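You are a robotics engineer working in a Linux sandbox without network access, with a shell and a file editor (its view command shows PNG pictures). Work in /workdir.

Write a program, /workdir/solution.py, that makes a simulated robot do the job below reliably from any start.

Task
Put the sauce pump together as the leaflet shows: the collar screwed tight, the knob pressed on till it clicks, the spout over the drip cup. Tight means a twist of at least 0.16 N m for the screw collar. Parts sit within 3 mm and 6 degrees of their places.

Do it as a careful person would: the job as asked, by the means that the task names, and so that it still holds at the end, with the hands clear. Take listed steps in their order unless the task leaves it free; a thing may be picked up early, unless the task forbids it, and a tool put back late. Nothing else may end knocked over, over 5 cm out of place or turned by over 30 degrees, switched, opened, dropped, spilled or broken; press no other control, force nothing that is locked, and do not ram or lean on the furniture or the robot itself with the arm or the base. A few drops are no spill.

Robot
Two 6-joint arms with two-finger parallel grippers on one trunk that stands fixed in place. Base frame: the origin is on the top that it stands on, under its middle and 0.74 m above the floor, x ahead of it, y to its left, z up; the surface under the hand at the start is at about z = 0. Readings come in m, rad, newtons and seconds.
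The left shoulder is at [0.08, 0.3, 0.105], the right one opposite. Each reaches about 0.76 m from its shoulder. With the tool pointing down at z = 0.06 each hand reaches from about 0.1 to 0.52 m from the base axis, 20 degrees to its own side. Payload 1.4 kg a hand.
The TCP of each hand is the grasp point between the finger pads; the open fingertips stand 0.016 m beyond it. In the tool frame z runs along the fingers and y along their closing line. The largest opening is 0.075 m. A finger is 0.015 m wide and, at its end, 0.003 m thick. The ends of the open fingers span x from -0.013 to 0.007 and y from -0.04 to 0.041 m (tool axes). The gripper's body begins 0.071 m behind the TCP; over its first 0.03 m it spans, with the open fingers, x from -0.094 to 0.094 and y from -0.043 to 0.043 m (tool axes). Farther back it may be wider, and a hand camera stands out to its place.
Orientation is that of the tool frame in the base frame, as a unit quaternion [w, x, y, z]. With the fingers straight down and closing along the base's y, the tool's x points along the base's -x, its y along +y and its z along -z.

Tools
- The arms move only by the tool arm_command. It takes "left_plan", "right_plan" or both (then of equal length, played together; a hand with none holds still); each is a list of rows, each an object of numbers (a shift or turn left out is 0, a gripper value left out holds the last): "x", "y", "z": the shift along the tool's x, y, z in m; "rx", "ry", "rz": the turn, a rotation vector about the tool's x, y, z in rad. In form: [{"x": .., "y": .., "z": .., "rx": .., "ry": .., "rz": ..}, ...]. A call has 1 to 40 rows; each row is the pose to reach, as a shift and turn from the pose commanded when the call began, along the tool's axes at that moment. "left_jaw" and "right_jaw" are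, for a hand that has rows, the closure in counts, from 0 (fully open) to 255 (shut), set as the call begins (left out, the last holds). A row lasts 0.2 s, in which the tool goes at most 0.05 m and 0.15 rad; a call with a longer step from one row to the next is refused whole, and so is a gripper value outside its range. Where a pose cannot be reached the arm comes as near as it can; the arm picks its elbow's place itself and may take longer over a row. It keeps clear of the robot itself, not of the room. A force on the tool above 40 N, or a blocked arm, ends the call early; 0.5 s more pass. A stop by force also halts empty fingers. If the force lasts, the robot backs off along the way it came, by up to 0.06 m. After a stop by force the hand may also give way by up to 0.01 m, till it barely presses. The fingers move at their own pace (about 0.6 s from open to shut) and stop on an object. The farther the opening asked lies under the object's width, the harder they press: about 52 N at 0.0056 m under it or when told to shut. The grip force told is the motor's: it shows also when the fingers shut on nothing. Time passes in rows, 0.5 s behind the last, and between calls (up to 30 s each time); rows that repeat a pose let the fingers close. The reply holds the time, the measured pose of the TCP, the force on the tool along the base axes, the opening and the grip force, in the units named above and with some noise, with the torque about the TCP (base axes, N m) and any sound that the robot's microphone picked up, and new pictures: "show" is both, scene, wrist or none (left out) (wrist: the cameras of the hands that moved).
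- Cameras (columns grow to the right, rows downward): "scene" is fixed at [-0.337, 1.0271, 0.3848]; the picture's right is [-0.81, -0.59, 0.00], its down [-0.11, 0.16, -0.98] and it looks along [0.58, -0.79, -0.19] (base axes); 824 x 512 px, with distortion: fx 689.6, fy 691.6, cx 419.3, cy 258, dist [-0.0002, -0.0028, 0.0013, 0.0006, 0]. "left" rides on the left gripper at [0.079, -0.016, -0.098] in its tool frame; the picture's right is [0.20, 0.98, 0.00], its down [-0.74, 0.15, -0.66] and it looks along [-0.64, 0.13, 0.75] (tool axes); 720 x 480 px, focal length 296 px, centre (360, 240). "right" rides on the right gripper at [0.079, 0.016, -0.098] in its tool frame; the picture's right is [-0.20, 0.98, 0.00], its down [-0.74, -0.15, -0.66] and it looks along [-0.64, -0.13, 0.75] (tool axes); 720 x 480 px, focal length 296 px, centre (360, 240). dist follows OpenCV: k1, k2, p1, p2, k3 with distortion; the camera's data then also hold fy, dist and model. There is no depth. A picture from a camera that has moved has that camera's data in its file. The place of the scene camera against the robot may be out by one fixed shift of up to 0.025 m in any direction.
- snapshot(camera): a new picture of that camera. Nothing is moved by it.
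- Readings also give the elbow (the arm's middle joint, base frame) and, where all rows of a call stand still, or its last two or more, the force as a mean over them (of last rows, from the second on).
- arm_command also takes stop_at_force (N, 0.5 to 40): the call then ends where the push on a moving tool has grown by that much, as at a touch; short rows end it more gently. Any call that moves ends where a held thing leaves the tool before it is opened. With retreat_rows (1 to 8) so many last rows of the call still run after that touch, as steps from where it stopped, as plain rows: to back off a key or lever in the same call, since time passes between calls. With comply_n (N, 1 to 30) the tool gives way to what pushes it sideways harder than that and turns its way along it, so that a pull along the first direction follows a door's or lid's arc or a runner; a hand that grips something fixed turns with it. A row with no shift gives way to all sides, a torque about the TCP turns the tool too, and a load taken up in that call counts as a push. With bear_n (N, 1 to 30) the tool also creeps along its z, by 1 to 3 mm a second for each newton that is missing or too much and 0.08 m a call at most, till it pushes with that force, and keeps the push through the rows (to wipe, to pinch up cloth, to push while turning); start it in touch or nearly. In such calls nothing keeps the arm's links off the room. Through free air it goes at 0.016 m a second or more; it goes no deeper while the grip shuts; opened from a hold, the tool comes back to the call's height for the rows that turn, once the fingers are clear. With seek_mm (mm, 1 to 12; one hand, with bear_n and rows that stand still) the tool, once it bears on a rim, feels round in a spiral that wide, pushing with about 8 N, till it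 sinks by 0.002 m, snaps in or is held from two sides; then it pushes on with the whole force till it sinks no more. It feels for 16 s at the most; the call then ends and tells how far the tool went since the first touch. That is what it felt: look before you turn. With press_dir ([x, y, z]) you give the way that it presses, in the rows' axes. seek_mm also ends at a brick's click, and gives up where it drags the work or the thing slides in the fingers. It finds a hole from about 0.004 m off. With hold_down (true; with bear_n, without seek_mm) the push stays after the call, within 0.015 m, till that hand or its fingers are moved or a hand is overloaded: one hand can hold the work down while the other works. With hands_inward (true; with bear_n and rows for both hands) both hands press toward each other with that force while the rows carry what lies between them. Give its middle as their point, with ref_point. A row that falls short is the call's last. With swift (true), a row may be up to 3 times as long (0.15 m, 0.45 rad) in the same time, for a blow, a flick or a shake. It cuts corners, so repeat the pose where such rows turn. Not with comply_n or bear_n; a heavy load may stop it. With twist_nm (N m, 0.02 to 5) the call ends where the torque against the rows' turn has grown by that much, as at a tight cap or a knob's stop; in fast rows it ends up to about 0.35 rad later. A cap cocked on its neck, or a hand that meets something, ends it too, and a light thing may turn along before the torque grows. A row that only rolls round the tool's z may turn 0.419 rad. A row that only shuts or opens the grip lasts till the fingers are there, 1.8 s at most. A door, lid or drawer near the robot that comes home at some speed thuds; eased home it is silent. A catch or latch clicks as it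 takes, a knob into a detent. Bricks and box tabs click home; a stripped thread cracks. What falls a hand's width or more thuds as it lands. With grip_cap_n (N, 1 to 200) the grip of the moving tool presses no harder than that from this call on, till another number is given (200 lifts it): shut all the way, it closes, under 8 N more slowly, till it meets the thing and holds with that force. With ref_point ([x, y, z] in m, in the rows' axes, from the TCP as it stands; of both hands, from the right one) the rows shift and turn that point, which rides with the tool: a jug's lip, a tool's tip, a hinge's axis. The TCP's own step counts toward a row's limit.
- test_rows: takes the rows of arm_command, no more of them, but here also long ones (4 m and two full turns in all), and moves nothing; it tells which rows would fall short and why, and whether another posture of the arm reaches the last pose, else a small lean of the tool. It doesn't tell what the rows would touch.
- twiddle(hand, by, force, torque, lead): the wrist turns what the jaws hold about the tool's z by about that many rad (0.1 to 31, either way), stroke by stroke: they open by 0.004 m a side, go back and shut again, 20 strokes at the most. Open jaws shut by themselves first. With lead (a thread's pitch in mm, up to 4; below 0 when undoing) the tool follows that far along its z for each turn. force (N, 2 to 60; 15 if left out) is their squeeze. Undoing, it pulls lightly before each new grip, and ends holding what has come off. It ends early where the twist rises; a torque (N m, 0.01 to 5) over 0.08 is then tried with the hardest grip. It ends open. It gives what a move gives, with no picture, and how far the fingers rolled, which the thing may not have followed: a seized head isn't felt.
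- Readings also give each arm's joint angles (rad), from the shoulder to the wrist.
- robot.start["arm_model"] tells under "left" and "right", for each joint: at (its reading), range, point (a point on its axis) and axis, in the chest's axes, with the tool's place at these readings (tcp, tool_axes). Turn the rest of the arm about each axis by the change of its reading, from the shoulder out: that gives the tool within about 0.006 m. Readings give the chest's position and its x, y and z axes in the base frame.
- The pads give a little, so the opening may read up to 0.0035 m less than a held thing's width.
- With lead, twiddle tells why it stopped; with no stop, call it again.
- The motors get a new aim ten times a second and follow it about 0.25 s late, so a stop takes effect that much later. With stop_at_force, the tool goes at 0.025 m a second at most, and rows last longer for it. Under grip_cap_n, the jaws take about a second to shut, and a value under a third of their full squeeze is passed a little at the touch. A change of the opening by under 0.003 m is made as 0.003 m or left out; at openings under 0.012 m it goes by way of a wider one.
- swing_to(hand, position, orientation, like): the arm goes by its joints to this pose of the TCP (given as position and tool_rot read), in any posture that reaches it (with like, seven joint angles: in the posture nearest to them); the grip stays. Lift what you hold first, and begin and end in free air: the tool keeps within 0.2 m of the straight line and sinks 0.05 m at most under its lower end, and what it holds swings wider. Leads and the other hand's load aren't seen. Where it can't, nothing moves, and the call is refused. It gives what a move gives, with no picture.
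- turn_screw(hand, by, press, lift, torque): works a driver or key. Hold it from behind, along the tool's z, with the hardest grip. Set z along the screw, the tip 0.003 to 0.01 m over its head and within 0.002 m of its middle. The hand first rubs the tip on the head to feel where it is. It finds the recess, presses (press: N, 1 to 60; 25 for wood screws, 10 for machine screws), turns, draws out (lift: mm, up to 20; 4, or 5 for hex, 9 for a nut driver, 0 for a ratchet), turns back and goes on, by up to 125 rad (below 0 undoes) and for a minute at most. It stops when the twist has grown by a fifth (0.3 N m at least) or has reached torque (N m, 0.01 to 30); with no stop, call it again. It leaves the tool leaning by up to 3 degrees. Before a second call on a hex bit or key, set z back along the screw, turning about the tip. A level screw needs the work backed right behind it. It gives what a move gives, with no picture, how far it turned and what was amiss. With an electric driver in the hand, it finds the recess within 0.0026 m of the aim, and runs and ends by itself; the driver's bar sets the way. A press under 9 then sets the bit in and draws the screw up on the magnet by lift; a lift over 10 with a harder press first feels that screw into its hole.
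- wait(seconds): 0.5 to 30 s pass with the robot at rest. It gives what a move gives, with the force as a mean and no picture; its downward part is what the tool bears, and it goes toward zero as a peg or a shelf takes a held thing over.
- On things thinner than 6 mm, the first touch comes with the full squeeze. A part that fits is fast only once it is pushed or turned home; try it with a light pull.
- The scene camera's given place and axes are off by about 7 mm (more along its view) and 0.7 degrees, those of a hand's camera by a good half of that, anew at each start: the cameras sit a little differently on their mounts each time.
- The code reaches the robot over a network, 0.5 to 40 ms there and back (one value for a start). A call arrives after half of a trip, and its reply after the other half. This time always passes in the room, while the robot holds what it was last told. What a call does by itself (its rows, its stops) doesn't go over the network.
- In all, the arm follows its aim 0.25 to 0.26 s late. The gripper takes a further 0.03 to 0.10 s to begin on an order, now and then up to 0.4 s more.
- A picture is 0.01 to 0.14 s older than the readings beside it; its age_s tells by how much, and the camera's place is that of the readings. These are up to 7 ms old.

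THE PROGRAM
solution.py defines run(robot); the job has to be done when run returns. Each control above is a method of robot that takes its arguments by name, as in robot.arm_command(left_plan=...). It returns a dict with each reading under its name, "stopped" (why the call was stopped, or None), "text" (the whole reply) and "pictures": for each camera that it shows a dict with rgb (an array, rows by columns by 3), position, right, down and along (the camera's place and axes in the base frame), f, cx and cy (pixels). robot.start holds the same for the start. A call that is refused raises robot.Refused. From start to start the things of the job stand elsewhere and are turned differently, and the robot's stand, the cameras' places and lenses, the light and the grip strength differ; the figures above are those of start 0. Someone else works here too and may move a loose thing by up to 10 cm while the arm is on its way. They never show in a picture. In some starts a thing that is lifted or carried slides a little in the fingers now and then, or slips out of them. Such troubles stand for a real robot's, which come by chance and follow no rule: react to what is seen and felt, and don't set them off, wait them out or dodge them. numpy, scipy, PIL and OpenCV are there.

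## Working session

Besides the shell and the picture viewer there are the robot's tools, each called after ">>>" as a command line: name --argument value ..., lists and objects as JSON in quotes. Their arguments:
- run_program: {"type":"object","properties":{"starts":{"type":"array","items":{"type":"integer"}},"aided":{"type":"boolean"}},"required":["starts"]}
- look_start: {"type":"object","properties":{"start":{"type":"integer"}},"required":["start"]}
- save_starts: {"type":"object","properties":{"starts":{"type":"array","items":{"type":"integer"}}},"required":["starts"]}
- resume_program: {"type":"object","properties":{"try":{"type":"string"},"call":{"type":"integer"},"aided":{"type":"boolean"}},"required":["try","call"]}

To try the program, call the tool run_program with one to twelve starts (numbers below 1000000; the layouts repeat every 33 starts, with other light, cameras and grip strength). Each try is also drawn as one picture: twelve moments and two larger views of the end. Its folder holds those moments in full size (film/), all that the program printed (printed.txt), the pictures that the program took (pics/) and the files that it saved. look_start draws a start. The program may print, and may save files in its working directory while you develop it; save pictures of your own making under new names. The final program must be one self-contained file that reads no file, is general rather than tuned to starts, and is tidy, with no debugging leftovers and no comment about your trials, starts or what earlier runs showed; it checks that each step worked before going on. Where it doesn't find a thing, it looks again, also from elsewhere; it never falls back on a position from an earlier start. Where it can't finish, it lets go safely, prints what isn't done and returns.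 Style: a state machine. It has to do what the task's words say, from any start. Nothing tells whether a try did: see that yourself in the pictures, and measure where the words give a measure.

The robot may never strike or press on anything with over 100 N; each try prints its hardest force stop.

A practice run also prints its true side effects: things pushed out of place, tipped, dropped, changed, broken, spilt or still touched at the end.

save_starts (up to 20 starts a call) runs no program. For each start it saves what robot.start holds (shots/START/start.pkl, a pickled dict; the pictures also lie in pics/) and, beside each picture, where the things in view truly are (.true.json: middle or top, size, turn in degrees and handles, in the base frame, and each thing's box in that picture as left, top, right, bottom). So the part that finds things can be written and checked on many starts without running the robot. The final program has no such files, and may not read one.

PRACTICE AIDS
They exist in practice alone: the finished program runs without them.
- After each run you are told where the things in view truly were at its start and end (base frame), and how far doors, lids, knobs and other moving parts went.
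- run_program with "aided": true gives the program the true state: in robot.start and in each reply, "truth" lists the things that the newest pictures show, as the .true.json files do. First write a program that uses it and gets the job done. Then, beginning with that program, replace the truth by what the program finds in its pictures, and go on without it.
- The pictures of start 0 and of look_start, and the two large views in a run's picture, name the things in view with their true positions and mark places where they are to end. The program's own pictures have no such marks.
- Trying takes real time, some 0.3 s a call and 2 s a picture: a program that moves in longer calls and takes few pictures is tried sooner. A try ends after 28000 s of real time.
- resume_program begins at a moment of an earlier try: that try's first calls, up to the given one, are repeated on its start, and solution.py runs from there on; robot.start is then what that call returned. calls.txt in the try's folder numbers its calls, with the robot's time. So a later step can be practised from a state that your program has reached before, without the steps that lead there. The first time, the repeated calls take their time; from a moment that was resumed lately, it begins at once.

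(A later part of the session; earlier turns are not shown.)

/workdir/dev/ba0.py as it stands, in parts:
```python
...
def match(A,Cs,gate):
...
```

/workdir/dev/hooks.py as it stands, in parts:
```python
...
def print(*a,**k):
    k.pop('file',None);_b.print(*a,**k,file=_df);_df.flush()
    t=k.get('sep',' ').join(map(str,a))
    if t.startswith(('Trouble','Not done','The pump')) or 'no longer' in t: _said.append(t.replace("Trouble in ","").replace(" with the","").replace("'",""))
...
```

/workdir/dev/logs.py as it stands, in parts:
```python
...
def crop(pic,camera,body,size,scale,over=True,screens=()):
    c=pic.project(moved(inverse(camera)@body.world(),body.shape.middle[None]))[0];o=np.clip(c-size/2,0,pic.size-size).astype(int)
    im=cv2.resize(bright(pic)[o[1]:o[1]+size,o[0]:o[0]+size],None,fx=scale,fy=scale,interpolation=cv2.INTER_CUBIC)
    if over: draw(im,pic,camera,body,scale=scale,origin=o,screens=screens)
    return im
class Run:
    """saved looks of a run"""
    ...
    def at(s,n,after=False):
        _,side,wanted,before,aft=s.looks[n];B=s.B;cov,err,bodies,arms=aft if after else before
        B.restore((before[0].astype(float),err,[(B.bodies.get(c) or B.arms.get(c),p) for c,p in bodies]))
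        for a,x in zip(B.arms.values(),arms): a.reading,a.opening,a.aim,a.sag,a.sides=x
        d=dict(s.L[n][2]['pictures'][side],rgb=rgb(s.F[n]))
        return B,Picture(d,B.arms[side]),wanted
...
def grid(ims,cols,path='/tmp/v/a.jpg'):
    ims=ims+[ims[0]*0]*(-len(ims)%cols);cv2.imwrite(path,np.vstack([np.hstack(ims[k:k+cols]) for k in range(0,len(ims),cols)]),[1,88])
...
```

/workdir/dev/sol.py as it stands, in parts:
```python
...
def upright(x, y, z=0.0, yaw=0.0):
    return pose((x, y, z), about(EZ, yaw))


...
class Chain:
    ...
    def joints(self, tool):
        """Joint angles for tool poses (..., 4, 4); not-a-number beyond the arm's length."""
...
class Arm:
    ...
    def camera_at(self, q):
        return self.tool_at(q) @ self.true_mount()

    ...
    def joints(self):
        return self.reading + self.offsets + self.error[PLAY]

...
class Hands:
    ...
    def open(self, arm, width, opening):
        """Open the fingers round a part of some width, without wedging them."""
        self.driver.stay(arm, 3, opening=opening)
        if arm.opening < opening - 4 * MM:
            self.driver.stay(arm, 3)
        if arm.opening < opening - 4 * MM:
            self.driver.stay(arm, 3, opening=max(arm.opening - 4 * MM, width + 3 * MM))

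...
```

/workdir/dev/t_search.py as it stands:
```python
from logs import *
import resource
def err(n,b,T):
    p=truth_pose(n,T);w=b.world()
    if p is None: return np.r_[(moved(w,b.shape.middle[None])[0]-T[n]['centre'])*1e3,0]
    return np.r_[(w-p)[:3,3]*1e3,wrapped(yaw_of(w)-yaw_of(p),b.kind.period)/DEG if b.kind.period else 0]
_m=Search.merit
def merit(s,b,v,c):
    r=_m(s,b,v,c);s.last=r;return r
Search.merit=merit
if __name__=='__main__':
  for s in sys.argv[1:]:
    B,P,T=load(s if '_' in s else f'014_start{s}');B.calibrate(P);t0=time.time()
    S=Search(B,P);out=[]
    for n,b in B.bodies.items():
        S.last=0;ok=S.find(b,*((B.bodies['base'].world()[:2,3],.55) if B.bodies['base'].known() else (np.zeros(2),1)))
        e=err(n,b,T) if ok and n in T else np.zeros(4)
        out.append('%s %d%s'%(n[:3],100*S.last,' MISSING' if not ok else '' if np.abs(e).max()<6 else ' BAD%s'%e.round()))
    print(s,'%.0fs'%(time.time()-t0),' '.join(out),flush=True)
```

View /tmp/v/a.jpg

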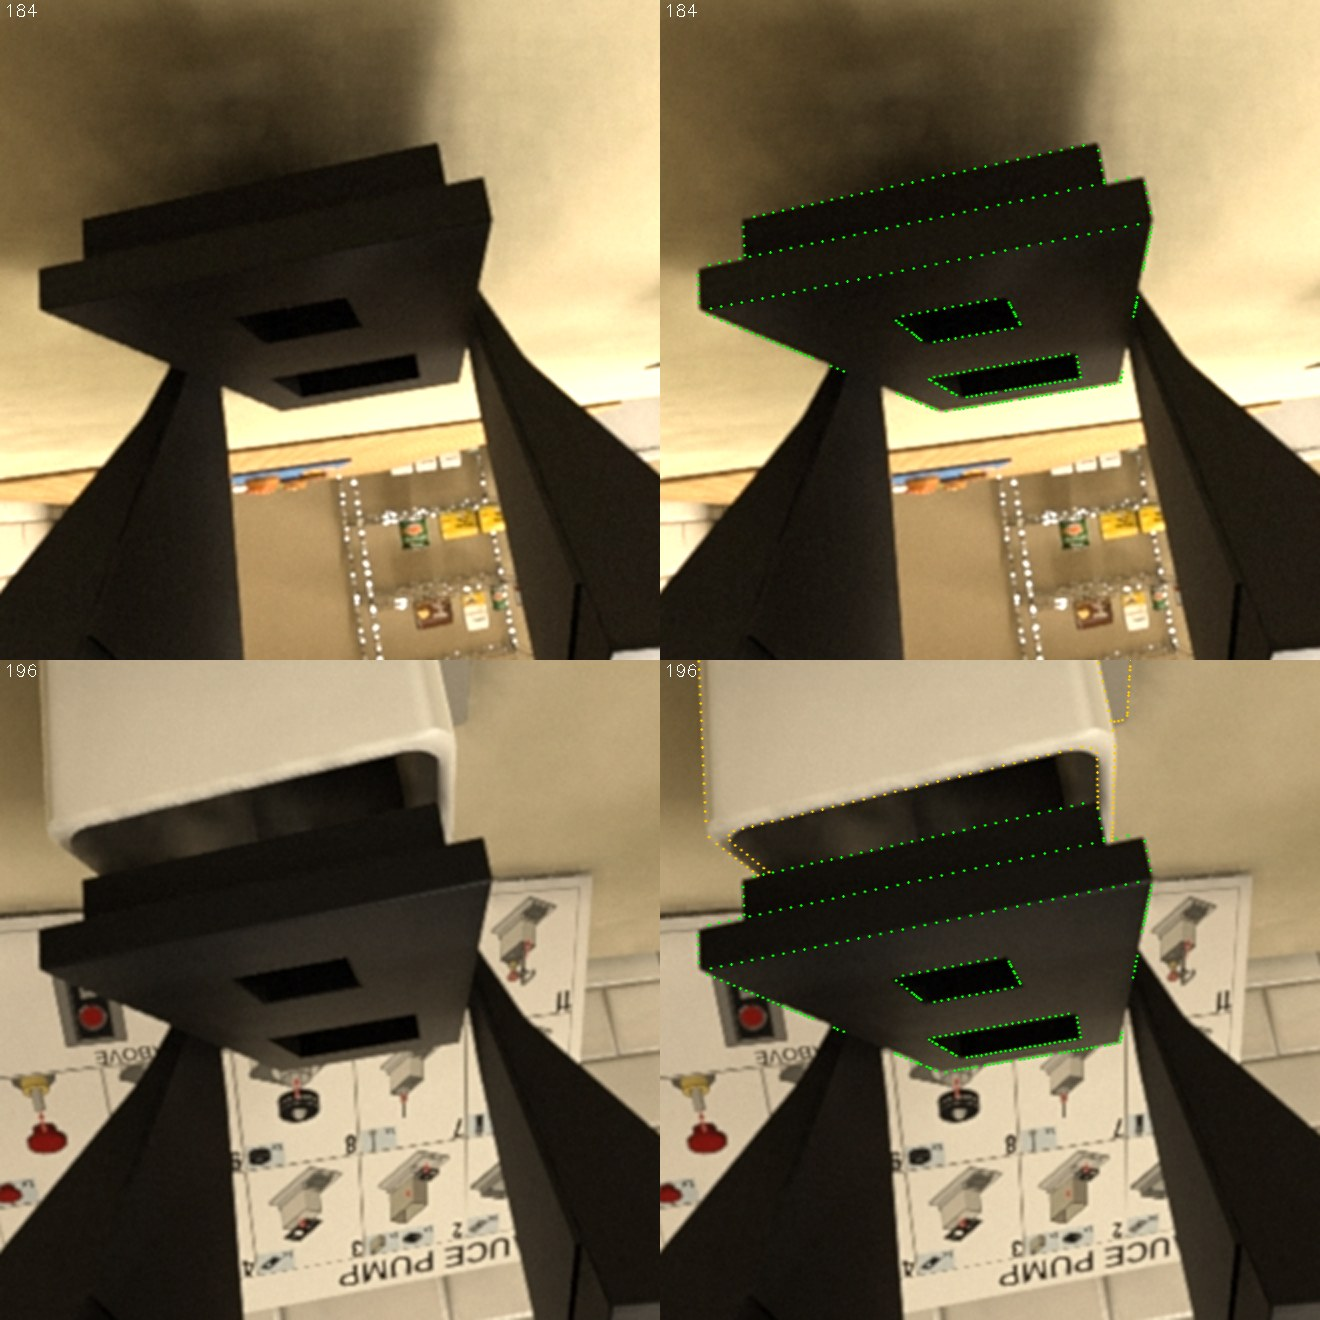

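```bash
cd /workdir/dev; export OMP_NUM_THREADS=1; cat > t_grip.py <<'E'
import glob,re,numpy as np,sys
np.set_printoptions(precision=1,suppress=True,linewidth=170)
num=lambda s:np.array(re.findall(r'-?\d+\.?\d*(?:e-?\d+)?',s),float)
seqs=[]
for f in sorted(glob.glob('/workdir/runs/%s_start*/dbg.txt'%sys.argv[1])):
    cur=[];name=None
    for l in open(f):
        m=re.match(r'  (\w+) (left|right) cost',l)
        if m: name=m[1]
        if l.startswith('   at grip'): cur.append(num(l[:l.index(']')]))
        elif l.startswith('   held'): seqs.append((f.split('/')[-2],name,cur,num(l[:l.index(']')])));cur=[]
        elif l.endswith('grasp\n'): cur=[]
print(len(seqs),np.bincount([len(s[2]) for s in seqs]))
a=np.array([s[2][0] for s in seqs]);print('first',a.mean(0),a.std(0),np.percentile(np.abs(a),[50,90,99],axis=0))
for k in (1,2,3):
    h=np.array([s[3][2] for s in seqs if len(s[2])==k and s[1] not in('spring','ball')]);print(k,'held z',len(h),np.percentile(h,[0,10,50,90,100]))
for s in [s for s in seqs if len(s[2])==3][:22]: print(s[0],s[1],*s[2],s[3][:3])
E
python t_grip.py '02[568]'
```

```text
228 [  0 163  35  30]
first [ 0.  -0.  -0.5] [1.  0.9 1. ] [[0.6 0.6 0.8]
 [1.5 1.5 1.8]
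 [3.2 2.2 2.6]]
1 held z 136 [-1.4 -0.6  0.8  1.9  2.9]
2 held z 29 [-2.2 -1.5 -0.3  0.9  1.3]
3 held z 27 [-2.5 -1.2  0.2  1.8  3.6]
025_start48 cup [ 1.4 -0.1 -1.6] [-2.5  0.1  0.2] [ 2.4  0.4 -0.2] [-0.1 -2.  -1.2]
025_start48 spout [ 3.1  1.5 -0.6] [-1.8 -3.4 -2.5] [0.1 0.9 0.1] [-1.1  1.6  0.4]
025_start49 plunger [ 2.1 -1.9 -0.1] [-2.4  0.8 -1.5] [-1.2  0.2 -0.4] [-0.8 -0.4 -0.7]
025_start49 ring [-0.4  0.2 -2.2] [-3.9 -0.1 -0.5] [ 3.4  0.6 -0.6] [-0.3 -1.2 -1. ]
025_start49 knob [-2.  -2.3  2.8] [-0.7  2.5 -0.4] [ 0.2 -0.1 -0.7] [ 0.1 -0.7  0.1]
025_start50 ring [-1.5 -0.5 -0.6] [-0.1 -0.6  1.7] [-1.2  1.  -1.9] [-1.7 -0.1 -1. ]
025_start54 jar [ 0.5 -0.8  1.6] [-1.6 -0.1  1.6] [ 0.8 -1.  -1.4] [-0.4  1.7  1.4]
025_start55 barrel [ 0.1 -0.3 -2.4] [0.1 2.1 0.8] [ 1.2 -1.8  0.2] [2.3 2.3 0.4]
026_start57 knob [ 0.9  0.4 -1.8] [-4.   0.1 -0.5] [ 3.  -0.5  1.4] [-1.   1.   0.3]
026_start59 cup [ 1.8 -0.6 -2. ] [-3.  -0.7  0.3] [2.7 0.1 1.4] [-0.2  0.6  2.3]
026_start59 jar [-0.1  0.1 -2. ] [-0.7  0.4  1.9] [-0.1  0.1 -1.1] [ 0.3 -0.2  1. ]
026_start59 barrel [ 3.4 -0.7 -0.8] [-3.3  0.1 -1.6] [ 4.5 -0.3  1.8] [ 3.3 -1.3  0.6]
026_start60 cup [-0.8  2.2 -1.3] [ 1.8 -4.4  0.7] [-0.8  1.8 -0. ] [-0.1 -0.4 -0.2]
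026_start62 ball [-1.7  0.6 -1.1] [ 0.1 -1.8 -0.1] [ 2.1  0.2 -0.2] [ 1.4 -0.7  1.9]
026_start63 cup [ 0.9 -1.2 -2.4] [-1.6  2.2  0. ] [ 0.3 -2.  -0.3] [ 0.2 -2.  -1.3]
026_start63 jar [ 2.1 -1.1 -1.4] [ 0.1  2.  -0.1] [-0.5 -1.4 -1.3] [-0.6 -0.4  1.5]
026_start64 jar [ 0.9  1.  -2.3] [ 0.8 -1.7  0.7] [ 1.2  0.5 -1.3] [ 0.6 -1.   3.6]
026_start64 collar [ 1.1 -0.2 -2.8] [-0.1  1.6  0. ] [ 0.7 -0.8 -0.4] [-0.2  0.8 -0. ]
026_start64 collar [ 0.6  1.5 -0.6] [-1.8  0.4 -1.3] [-0.3 -0.5  1.2] [-0.1  0.2 -2.5]
028_start72 collar [ 1.1 -0.5 -1.6] [-2.  -0.1  0.3] [ 0.  -0.3  0.6] [-0.  -0.3 -1.2]
028_start72 ring [ 2.2 -1.8  0.9] [ 1.6 -0.6  0. ] [-3.1  0.1 -1.6] [-0.   0.1  0.2]
028_start92 cup [-0.1  1.5  1.3] [ 2.9  0.2 -0.7] [-0.7 -1.5 -1.4] [-0.2  1.8  0.7]
```

```bash
cd /workdir/dev; export OMP_NUM_THREADS=1; cat src/f_search.py | sed -n 1,325p
```

```text
# ---------------------------------------------------------------------------
# Search: pictures vote, on level sheets over the table, for edges and colours.
# ---------------------------------------------------------------------------

CELL = 3 * MM
LEVEL = 4 * MM
BINS = 8
FARTHEST = 0.68
TRUNK = trunk_shape()


def direction_bin(ways):
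    return np.rint(np.arctan2(ways[..., 1], ways[..., 0]) * (BINS / np.pi)).astype(int) % BINS


def resting_doubt(place, shift=4.0, yaw=4.0, askew=0.0):
    """How well a thing that rests on a flat top is known, along its own axes. Askew is from 0 to 1."""
    back = np.kron(np.eye(2), place[:3, :3].T)
    rolling, tilt = spread(0, [0, 0, 6 * (abs(place[2, 2]) < 0.9)]), 0.2 + 7 * askew
    return back @ spread([shift, shift, 0.3 + 4 * askew], [tilt, tilt, yaw]) @ back.T + rolling


@functools.lru_cache(maxsize=None)
def template(kind, rest_number):
    """The level edges of a thing at rest that show from above: points, directions and weights."""
    shape, rest = kind.shape, kind.rests[rest_number]
    eyes = moved(inverse(rest), np.array([(np.cos(a), np.sin(a), 1.3) for a in np.arange(8) * np.pi / 4 + 0.2]))
    weights = np.mean([there & (shape.material(points, eye) < shape.slacks)
                       for eye in eyes for points, there in [shape.outline(eye)]], axis=0)
    points, ways = moved(rest, shape.outline(eyes.mean(0))[0]), shape.tangents @ rest[:3, :3].T
    keep = np.flatnonzero((np.abs(ways[:, 2]) < 0.2) & (weights > 0.2) & (points[:, 2] < 0.18))
    keep = keep[::len(keep) // 90 + 1]
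    return points[keep], ways[keep], weights[keep] / weights[keep].sum()


class View:
    """A picture without the things that are known to be in it. A fallen thing may lie on the flat ones."""

    def __init__(self, picture, bodies):
        self.picture, self.camera = picture, picture.camera()
        self.free, self.free_of_edges = (np.uint8(picture.hand == 0) for _ in range(2))
        for body in bodies:
            self.blot(body)

    def blot(self, body):
        whole = edges = self.picture.cover(self.camera, [(body.shape, body.world())])
        if len(body.kind.decks):
            edges = np.zeros_like(whole)
            columns, rows = Edges(self.picture, self.camera, body.shape, body.world(), []).pixels.astype(int).T
            edges[rows, columns] = 1
        for free, mask in ((self.free, edges if body.name == "holder" else whole), (self.free_of_edges, edges)):
            free[cv2.dilate(mask, np.ones((7, 7), np.uint8)) > 0] = 0

    def on_decks(self):
        view = copy.copy(self)
        view.free, view.picture = self.free_of_edges, copy.copy(self.picture)
        view.picture.unexplained = cv2.dilate(view.free, np.ones((3, 3), np.uint8))
        return view

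    def edges(self):
        pixels, ways = self.picture.edge_pixels
        keep = self.free[pixels[:, 1], pixels[:, 0]] > 0
        return pixels[keep], ways[keep]

    def showing(self, colour):
        if colour in ("printed", "wiry"):
            mask, (columns, rows) = np.zeros(self.free.shape, np.float32), self.edges()[0].T
            mask[rows, columns] = 1
            return np.uint8(100 * np.clip(cv2.GaussianBlur(mask, (0, 0), 4.5) * 7 - 0.5, 0, 1))
        return np.uint8(self.picture.colours == COLOURS.index(colour)) * 100

    def crossings(self, shape, place):
        """How many edges run across a round thing between its two ends."""
        (pixels, ways), local = self.edges(), moved(inverse(self.camera) @ place, np.array([shape.low, shape.high]) * EZ)
        inside = self.picture.cover(self.camera, [(shape, place)])[pixels[:, 1], pixels[:, 0]] > 0
        axis, width = unit(np.diff(self.picture.project(local), axis=0)[0]), 2 * shape.high[0] / local[:, 2].mean()
        return (np.abs(ways[inside] @ axis) < 0.75).sum() / (width * self.picture.focal)

    def miscoloured(self, body):
        """The share of a thing's place in the picture that shows a bright colour which is not its own."""
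        colours = self.picture.colours[self.picture.cover(self.camera, [(body.shape, body.world())]) > 0]
        return ((colours < 3) & (colours != COLOURS.index(body.kind.colour))).sum() / (len(colours) + 1)

    def sees(self, points):
        """How large and how whole some points are in the picture."""
        local = moved(inverse(self.camera), points)
        pixels = self.picture.project(local)
        inside = (local[:, 2] > 0.05) & self.picture.inside(pixels)
        columns, rows = pixels[inside].astype(int).T
        return (self.picture.hand[rows, columns] == 0).sum() / len(points) / np.linalg.norm(local, axis=1).mean()


class Sheets:
    """A rectangle of the table, cut into cells."""

    def __init__(self, views, low, high):
        self.views, self.low = views, np.array(low)
        self.size = tuple(int(count) for count in np.ceil((np.array(high) - low) / CELL))
        self.x, self.y = np.meshgrid(*(np.float32(low[k] + CELL * np.arange(self.size[k])) for k in (0, 1)))

    def homography(self, view, z):
        """From cells at height z to pixels."""
        lens = np.array([[view.picture.focal, 0, view.picture.centre[0]],
                         [0, view.picture.focal, view.picture.centre[1]], [0, 0, 1]])
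        cells = np.array([[CELL, 0, self.low[0]], [0, CELL, self.low[1]], [0, 0, z], [0, 0, 1]])
        return lens @ inverse(view.camera)[:3] @ cells

    def warped(self, view, z, image):
        return cv2.warpPerspective(image, self.homography(view, z), self.size,
                                   flags=cv2.INTER_NEAREST | cv2.WARP_INVERSE_MAP)

    def seen(self, view, z):
        x, y, height = np.float32(view.camera[:3, 3] - z * EZ)
        ahead = np.float32(view.camera[:3, 2])
        near = (self.x - x) ** 2 + (self.y - y) ** 2 < min(FARTHEST ** 2 - height ** 2, (3 * max(height, 0)) ** 2)
        return self.warped(view, z, view.free) * (near & ((self.x - x) * ahead[0] + (self.y - y) * ahead[1]
                                                          > height * ahead[2]))

    def colour_votes(self, z, images):
        votes, count = np.zeros((2, *self.x.shape), np.float32)
        for view, image in zip(self.views, images):
            seen = self.seen(view, z)
            votes += self.warped(view, z, image) * seen
            count += seen
        return votes / (count + 0.7) / 100

    def edge_votes(self, z):
        """For each direction, how much more often than by chance an edge runs through each cell."""
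        votes, count = np.zeros((BINS, *self.x.shape), np.uint8), np.zeros(self.x.shape, np.float32)
        for view in self.views:
            seen, (pixels, ways) = self.seen(view, z), view.edges()
            count += seen
            back = np.linalg.inv(self.homography(view, z))
            here, onward = (np.c_[p, np.ones(len(p))] @ back.T for p in (pixels, pixels + ways))
            cells, ways = here[:, :2] / here[:, 2:], onward[:, :2] / onward[:, 2:] - here[:, :2] / here[:, 2:]
            keep = (here[:, 2] > 0) & ((cells >= 0) & (cells <= np.array(self.size) - 1)).all(1)
            (columns, rows), marks = np.rint(cells[keep]).astype(int).T, np.zeros_like(votes)
            for aside in (-0.13, 0.13):
                marks[direction_bin(ways[keep] @ about(EZ, aside)[:2, :2]), rows, columns] = 1
            votes += cv2.dilate(marks.reshape(-1, self.size[0]), np.ones((3, 3), np.uint8)).reshape(votes.shape) * seen
        votes = votes / (count + np.float32(0.7))
        chance = cv2.blur(votes.mean(0), (9, 9))
        return np.array([cv2.GaussianBlur(sheet - chance, (0, 0), 0.8) for sheet in votes])

    def guesses(self, kind, rest_number, floor):
        """The most likely poses of a thing on a top of some height, with their scores."""
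        rest = kind.rests[rest_number]
        (points, ways, weights), core = template(kind, rest_number), moved(rest, kind.core)
        period = kind.period if abs(rest[2, 2]) > 0.99 else 2 * np.pi
        turns = about(EZ, np.linspace(0, period, int(period * kind.shape.reach / (2 * CELL)) + 1, endpoint=False)
                      ) if period else np.eye(3)[None]
        turns = turns[::len(turns) // 100 + 1]
        border = int(kind.shape.reach / CELL) + 25
        terms, images = [], [view.showing(kind.colour) for view in self.views]
        for level in np.unique(np.rint(points[:, 2] / LEVEL)):
            some = np.rint(points[:, 2] / LEVEL) == level
            terms.append((self.edge_votes(floor + points[some, 2].mean()), points[some], ways[some], weights[some]))
        for z in np.unique(core[:, 2].round(4)):
            some, share = core[:, 2].round(4) == z, 0.25 if kind.colour in ("grey", "pale") else 0.8
            votes = cv2.GaussianBlur(self.colour_votes(floor + z, images), (0, 0), 1.2)
            if kind.colour == "wiry":
                _, labels, stats, _ = cv2.connectedComponentsWithStats(np.uint8(votes > 0.25))
                votes[(labels > 0) & (stats[labels, 2:4].max(2) * CELL > 5 * kind.shape.reach)] = -0.2
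            terms.append((votes[None], core[some], core[some], np.full(some.sum(), share / len(core))))
        terms = [(np.pad(np.int8(votes * 100), ((0, 0), (border, border), (border, border))), *others)
                 for votes, *others in terms]
        best, best_turn = np.full(self.x.shape, -1, np.float32), np.zeros(self.x.shape, np.uint8)
        for number, rotation in enumerate(turns):
            score = np.zeros(self.x.shape, np.float32)
            for votes, spots, directions, shares in terms:
                cells = np.rint((spots @ rotation.T)[:, :2] / CELL).astype(int) + border
                for (i, j), k, share in zip(cells, direction_bin(directions @ rotation.T) % len(votes), shares):
                    score += votes[k, j:j + self.size[1], i:i + self.size[0]] * np.float32(share / 100)
            best_turn[score > best] = number
            best = np.maximum(best, score)
        rows, columns = np.nonzero((best == cv2.dilate(best, np.ones((9, 9), np.uint8))) & (best > 0.1))
        order = np.argsort(-best[rows, columns])[:60]
        return [(best[j, i], pose((self.x[j, i], self.y[j, i], floor), turns[best_turn[j, i]]) @ rest)
                for j, i in zip(rows[order], columns[order])]


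class Search:
    """Finds things in a set of pictures and tells the belief."""

    def __init__(self, belief, pictures):
        self.belief, self.views = belief, [View(picture, belief.known()) for picture in pictures]

    def floors(self, body):
        """The flat tops on which a thing may rest: each as its pose and half its size."""
        return [(other.world() @ pose((0, y, z)), np.array([width, length]) / 2) for other in self.belief.known()
                for width, length, y, z in other.kind.decks[:None if body.fallen else 1]
                if body.fallen or body.shape.reach < 0.06]

    def plausible(self, middle):
        """A thing is neither in the robot nor in or behind the leaflet."""
        leaflet = self.belief.bodies["leaflet"]
        behind = leaflet.known() and moved(inverse(leaflet.world()), middle)[0, 1] > 0.07
        feet = [np.linalg.norm((middle[0] - arm.chain.root)[:2]) for arm in self.belief.arms.values()]
        return not behind and TRUNK.distance(middle * [1, 1, 0])[0] > 2 * MM and min(feet) > 0.05

    def guesses(self, body, views, low, high):
        """Poses worth a closer look, each with its carrier and its doubt."""
        holder, floors, found = self.belief.bodies["holder"], self.floors(body), [[] for _ in body.rests()]
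        if body.name == "spout" and holder.known():
            yield [(holder, upright(*SOCKET, yaw), spread([1.5, 1.5, 1], [2.5, 2.5, 9]))
                   for yaw in np.arange(0, 360, 18) * DEG]
        areas = [(None, low, high)]
        for floor in floors:
            corners = moved(floor[0], np.array([(*floor[1] * (i, j), 0) for i in (-1, 1) for j in (-1, 1)]))[:, :2]
            if (corners.max(0) > low).all() and (corners.min(0) < high).all():
                areas.append((floor, corners.min(0) - 0.04, corners.max(0) + 0.04))
        for (floor, *corners), number in itertools.product(areas, range(len(body.rests()))):
            for score, place in Sheets(views, *corners).guesses(body.kind, number, floor[0][2, 3] if floor else 0.0):
                middle = moved(place, body.shape.middle[None])
                over = [(np.abs(moved(inverse(top), middle)[0, :2]) - half).max() for top, half in ([floor] if floor else floors)]
                if (over[0] < 5 * MM if floor else min(over, default=0) > -5 * MM) and self.plausible(middle):
                    found[number].append((score, place))
        found = [each for some in found for each in sorted(some, key=lambda each: -each[0])[:6]]
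        least = 0.5 * max([score for score, _ in found], default=0)
        spins = np.arange(0, 90, 15) if body.name == "barrel" else np.array([0, 180] if len(body.kind.decks) else [0])
        yield [(None, place, resting_doubt(place, 4, 4 + 4 * body.fallen, body.fallen)) for score, first in found if score > least
               for place in first @ pose(rotation=about(EZ, spins * DEG))]

    def merit(self, body, views, count):
        """How well a thing fits the pictures that show it best; the belief learns from them."""
        points = moved(body.world(), body.shape.points[::len(body.shape.points) // 20])
        sights = np.array([view.sees(points) for view in views])
        chosen = [views[k] for k in np.argsort(-sights)[:count] if sights[k] > 0.4 * sights.max() > 0]
        parts = [each for each in self.belief.known() if each.root() is body]
        fits = [self.belief.review(view.picture, part) for view in chosen for part in parts or [body]]
        merit = sum(fit.count * fit.quality for fit in fits) / (sum(fit.count for fit in fits) + 10)
        if body.kind.colour == "wiry" and chosen:
            merit *= np.clip(np.mean([view.crossings(body.shape, body.world()) for view in chosen]) / 4, 0, 1.3)
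        elif body.fallen and chosen:
            merit *= 1 - np.mean([view.miscoloured(body) for view in chosen])
        return merit * 0.6 ** max(body.doubts() - 1, 0) * (0.8 if body.world()[2, 2] < -0.9 and body.name != "knob" else 1)

    def ranked(self, body, guesses, views, count):
        """Some guesses with their merits, the best first; those lose that sink into their floor or hover."""
        before, found = self.belief.saved(), []
        for guess in guesses:
            self.belief.put(body, *guess)
            merit, corners = self.merit(body, views, count), np.concatenate(body.shape.hulls)
            sunk = moved(guess[1], corners)[:, 2].min() - moved(body.pose, corners)[:, 2].min()
            found.append((merit * (1 - min(25 * max(sunk, -sunk / 4), 0.2)), guess))
            self.belief.restore(before)
        return sorted(found, key=lambda each: -each[0])

    def find(self, body, middle, reach, places=()):
        """Whether the thing is found within some reach of a point on the table, or at one of some places."""
        low = np.maximum(middle - reach, (-0.2 if body.fallen else -0.08, -0.85))
        views = [view.on_decks() if body.fallen else view for view in self.views]
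        body.carrier = body.pose = None
        for guesses in self.guesses(body, views, low, np.minimum(middle + reach, (0.8, 0.85))):
            guesses = [guess for _, guess in self.ranked(body, guesses, views, 2)[:4 if body.fallen else 3]]
            guesses += [(None, place, resting_doubt(place)) for place in places]
            guesses += [(None, place, resting_doubt(place, 4, 8)) for on, place, _ in guesses if body.fallen and not on]
            for merit, guess in self.ranked(body, guesses, views, 6)[:1]:
                if merit > good_quality(body.name) * (0.75 if body.fallen else 1):
                    self.belief.put(body, *guess)
                    self.merit(body, views, 8)
                    for view in self.views:
                        view.camera = view.picture.camera()
                        view.blot(body)
                    return True
        return False


PAD = pose(8 * MM * EZ)
SLIDES = np.array([PAD @ pose((x * MM, 0, z * MM), about(EY, angle * DEG)) @ inverse(PAD)
                   for x in range(-20, 21, 2) for z in range(-14, 29, 2) for angle in range(-33, 34, 3)])
PAD_POINTS = np.array([(x, 0, z) for x in (-5, 5) for z in (-12, -2, 6, 14)]) * MM
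IN_FINGERS = spread([1.5, 0.3, 1.5], [1, 2.5, 1.5])


def slid_poses(picture, body):
    """Poses to which a held part may have slid between the pads, by the edges near its outline."""
    shape, view = body.detail or body.shape, inverse(picture.arm.true_mount())
    eye = inverse(view @ body.pose)[:3, 3]
    points, there = shape.outline(eye)
    keep = np.flatnonzero(there & (shape.material(points, eye) < shape.slacks))
    keep = keep[::len(keep) // 100 + 1]
    marks, (spots, ways) = np.zeros((BINS, *picture.hand.shape), np.uint8), picture.edge_pixels
    for aside in (-0.13, 0.13):
        marks[direction_bin(ways @ about(EZ, aside)[:2, :2]), spots[:, 1], spots[:, 0]] = 100
    marks = np.array([cv2.GaussianBlur(cv2.dilate(sheet, np.ones((4, 4), np.uint8)), (0, 0), 1.5) for sheet in marks])
    votes = np.pad((marks - cv2.blur(marks.mean(0), (15, 15)) - 15) * (picture.hand == 0), ((0, 0), (1, 1), (1, 1)))
    places = SLIDES @ body.pose
    pads = moved(inverse(places), PAD_POINTS + (picture.opening / 2 - 1.5 * MM) * EY)
    places = places[np.min([shape.distance(pads[:, k]) for k in range(len(PAD_POINTS))], axis=0) < 1.5 * MM]
    places = np.r_[body.pose[None], places]
    pixels, onward = (picture.project(moved(np.float32(view @ places), np.float32(each[keep])))
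                      for each in (points, points + MM * shape.tangents))
    columns, rows = np.moveaxis(np.clip(pixels + 1.5, 0, picture.size + 1).astype(int), -1, 0)
    scores, found = votes[direction_bin(onward - pixels), rows, columns].sum(1), []
    for _ in range(5):
        found.append(places[scores.argmax()])
        scores[np.abs(pixels - pixels[scores.argmax()]).mean((1, 2)) < 3] = -np.inf
    return found


def colour_step(picture, body, place):
    """How sharply the colour of a held part ends at the outline that it has in some pose."""
    if body.kind.colour not in ("red", "yellow", "black"):
        return 0.0
    mask = picture.cover(picture.arm.true_mount(), [(body.shape, place)])
    grown, shrunk = (change(mask, np.ones((7, 7), np.uint8)) for change in (cv2.dilate, cv2.erode))
    shown, free = picture.colours == COLOURS.index(body.kind.colour), picture.hand == 0
    inside, outside = (shown[band & free].sum() / ((band & free).sum() + 30) for band in (mask > shrunk, grown > mask))
    return inside - outside


def rival_pose(picture, body):
    """The pose of a held part that fits a picture best, the merit of its believed pose, and that of the best."""
    screens, mount = picture.arm.pieces(picture.opening), picture.arm.true_mount()
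    starts = [(body.pose, IN_FINGERS / 25)] + [(place, IN_FINGERS) for place in [body.pose] + slid_poses(picture, body)]
    fits = [Fit(picture, mount, body.detail or body.shape, place, screens, carried(place, doubt)) for place, doubt in starts]
    places = [nudged(place, fit.step) for (place, _), fit in zip(starts, fits)]
    ends = np.array([body.shape.low, body.shape.high]) * ([1, 1, 1] if body.kind.period else EZ)
    gaps = np.linalg.norm(moved(np.array(places), ends) - moved(body.pose, ends), axis=2).max(1)
    merits = np.array([fit.quality * fit.count / (max(fit.count, (fit.count + fits[0].count) / 2) + 20)
                       + 0.3 * colour_step(picture, body, place) for fit, place in zip(fits, places)]) - 1.5 * gaps
    return places[merits.argmax()], merits[0], merits.max()
```

```bash
cd /workdir/dev; export OMP_NUM_THREADS=1; cat t_s3.py; python - <<'E'
from logs import *
R=Run('028_start75');ns=[n for n in sorted(R.looks) if 84<n<122];print(ns)
ims=[]
for n in ns:
    B,pic,w=R.at(n,True);c=B.bodies['cup']
    if n<108: c.pose=upright(-.030,-.129,0,0)
    ims.append(crop(pic,pic.arm.camera_at(pic.arm.joints()),c,130,2,over=False));cv2.putText(ims[-1],str(n),(4,16),0,.55,(255,255,255),1)
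grid(ims[:10],5)
E
```

```text
"""RUN:part:from:upto[:fallen]"""
from logs import *
import t_search
_r=Search.ranked
def ranked(s,b,g,v,c):
    f=_r(s,b,g,v,c)
    if os.environ.get('V'):
        for x,(_,p,_) in f[:10]: print('   ',c,'%.2f'%x,moved(p,b.shape.middle[None])[0]*1e3,'up %.2f yaw %.0f'%(p[2,2],yaw_of(p)/DEG))
    return f
Search.ranked=ranked
for a in sys.argv[1:]:
    run,name,n0,n1,*fallen=a.split(':');R=Run(run);ns=[n for n in sorted(R.looks) if int(n0)<=n<=int(n1)];P=[R.at(n,True)[1] for n in ns];B=R.B;T={}
    if int(n0)==0: restore(B,states(run)[0])
    else: place=None
    for n in range(int(n0),int(n1)+1): T.update(R.truth(n))
    b=B.bodies[name];place=middle_of(R.at(ns[0])[0].bodies[name])[:2] if int(n0) else B.bodies['base'].world()[:2,3]
    if int(n0): R.at(ns[-1],True)
    b.pose=None;b.carrier=None;b.fallen=bool(fallen);S=Search(B,P);t0=time.time();S.last=0;ok=S.find(b,place,.2 if int(n0) else .55)
    print(a,len(P),ok,round(S.last,2),(middle_of(b)*1e3,b.world()[:3,2]) if ok else '',[np.array(T[name]['centre'])*1e3,T[name]['tilt'],T[name]['yaw']] if name in T else '','%.0fs'%(time.time()-t0),flush=True)
[85, 89, 92, 95, 99, 103, 107, 114, 117, 120]
```

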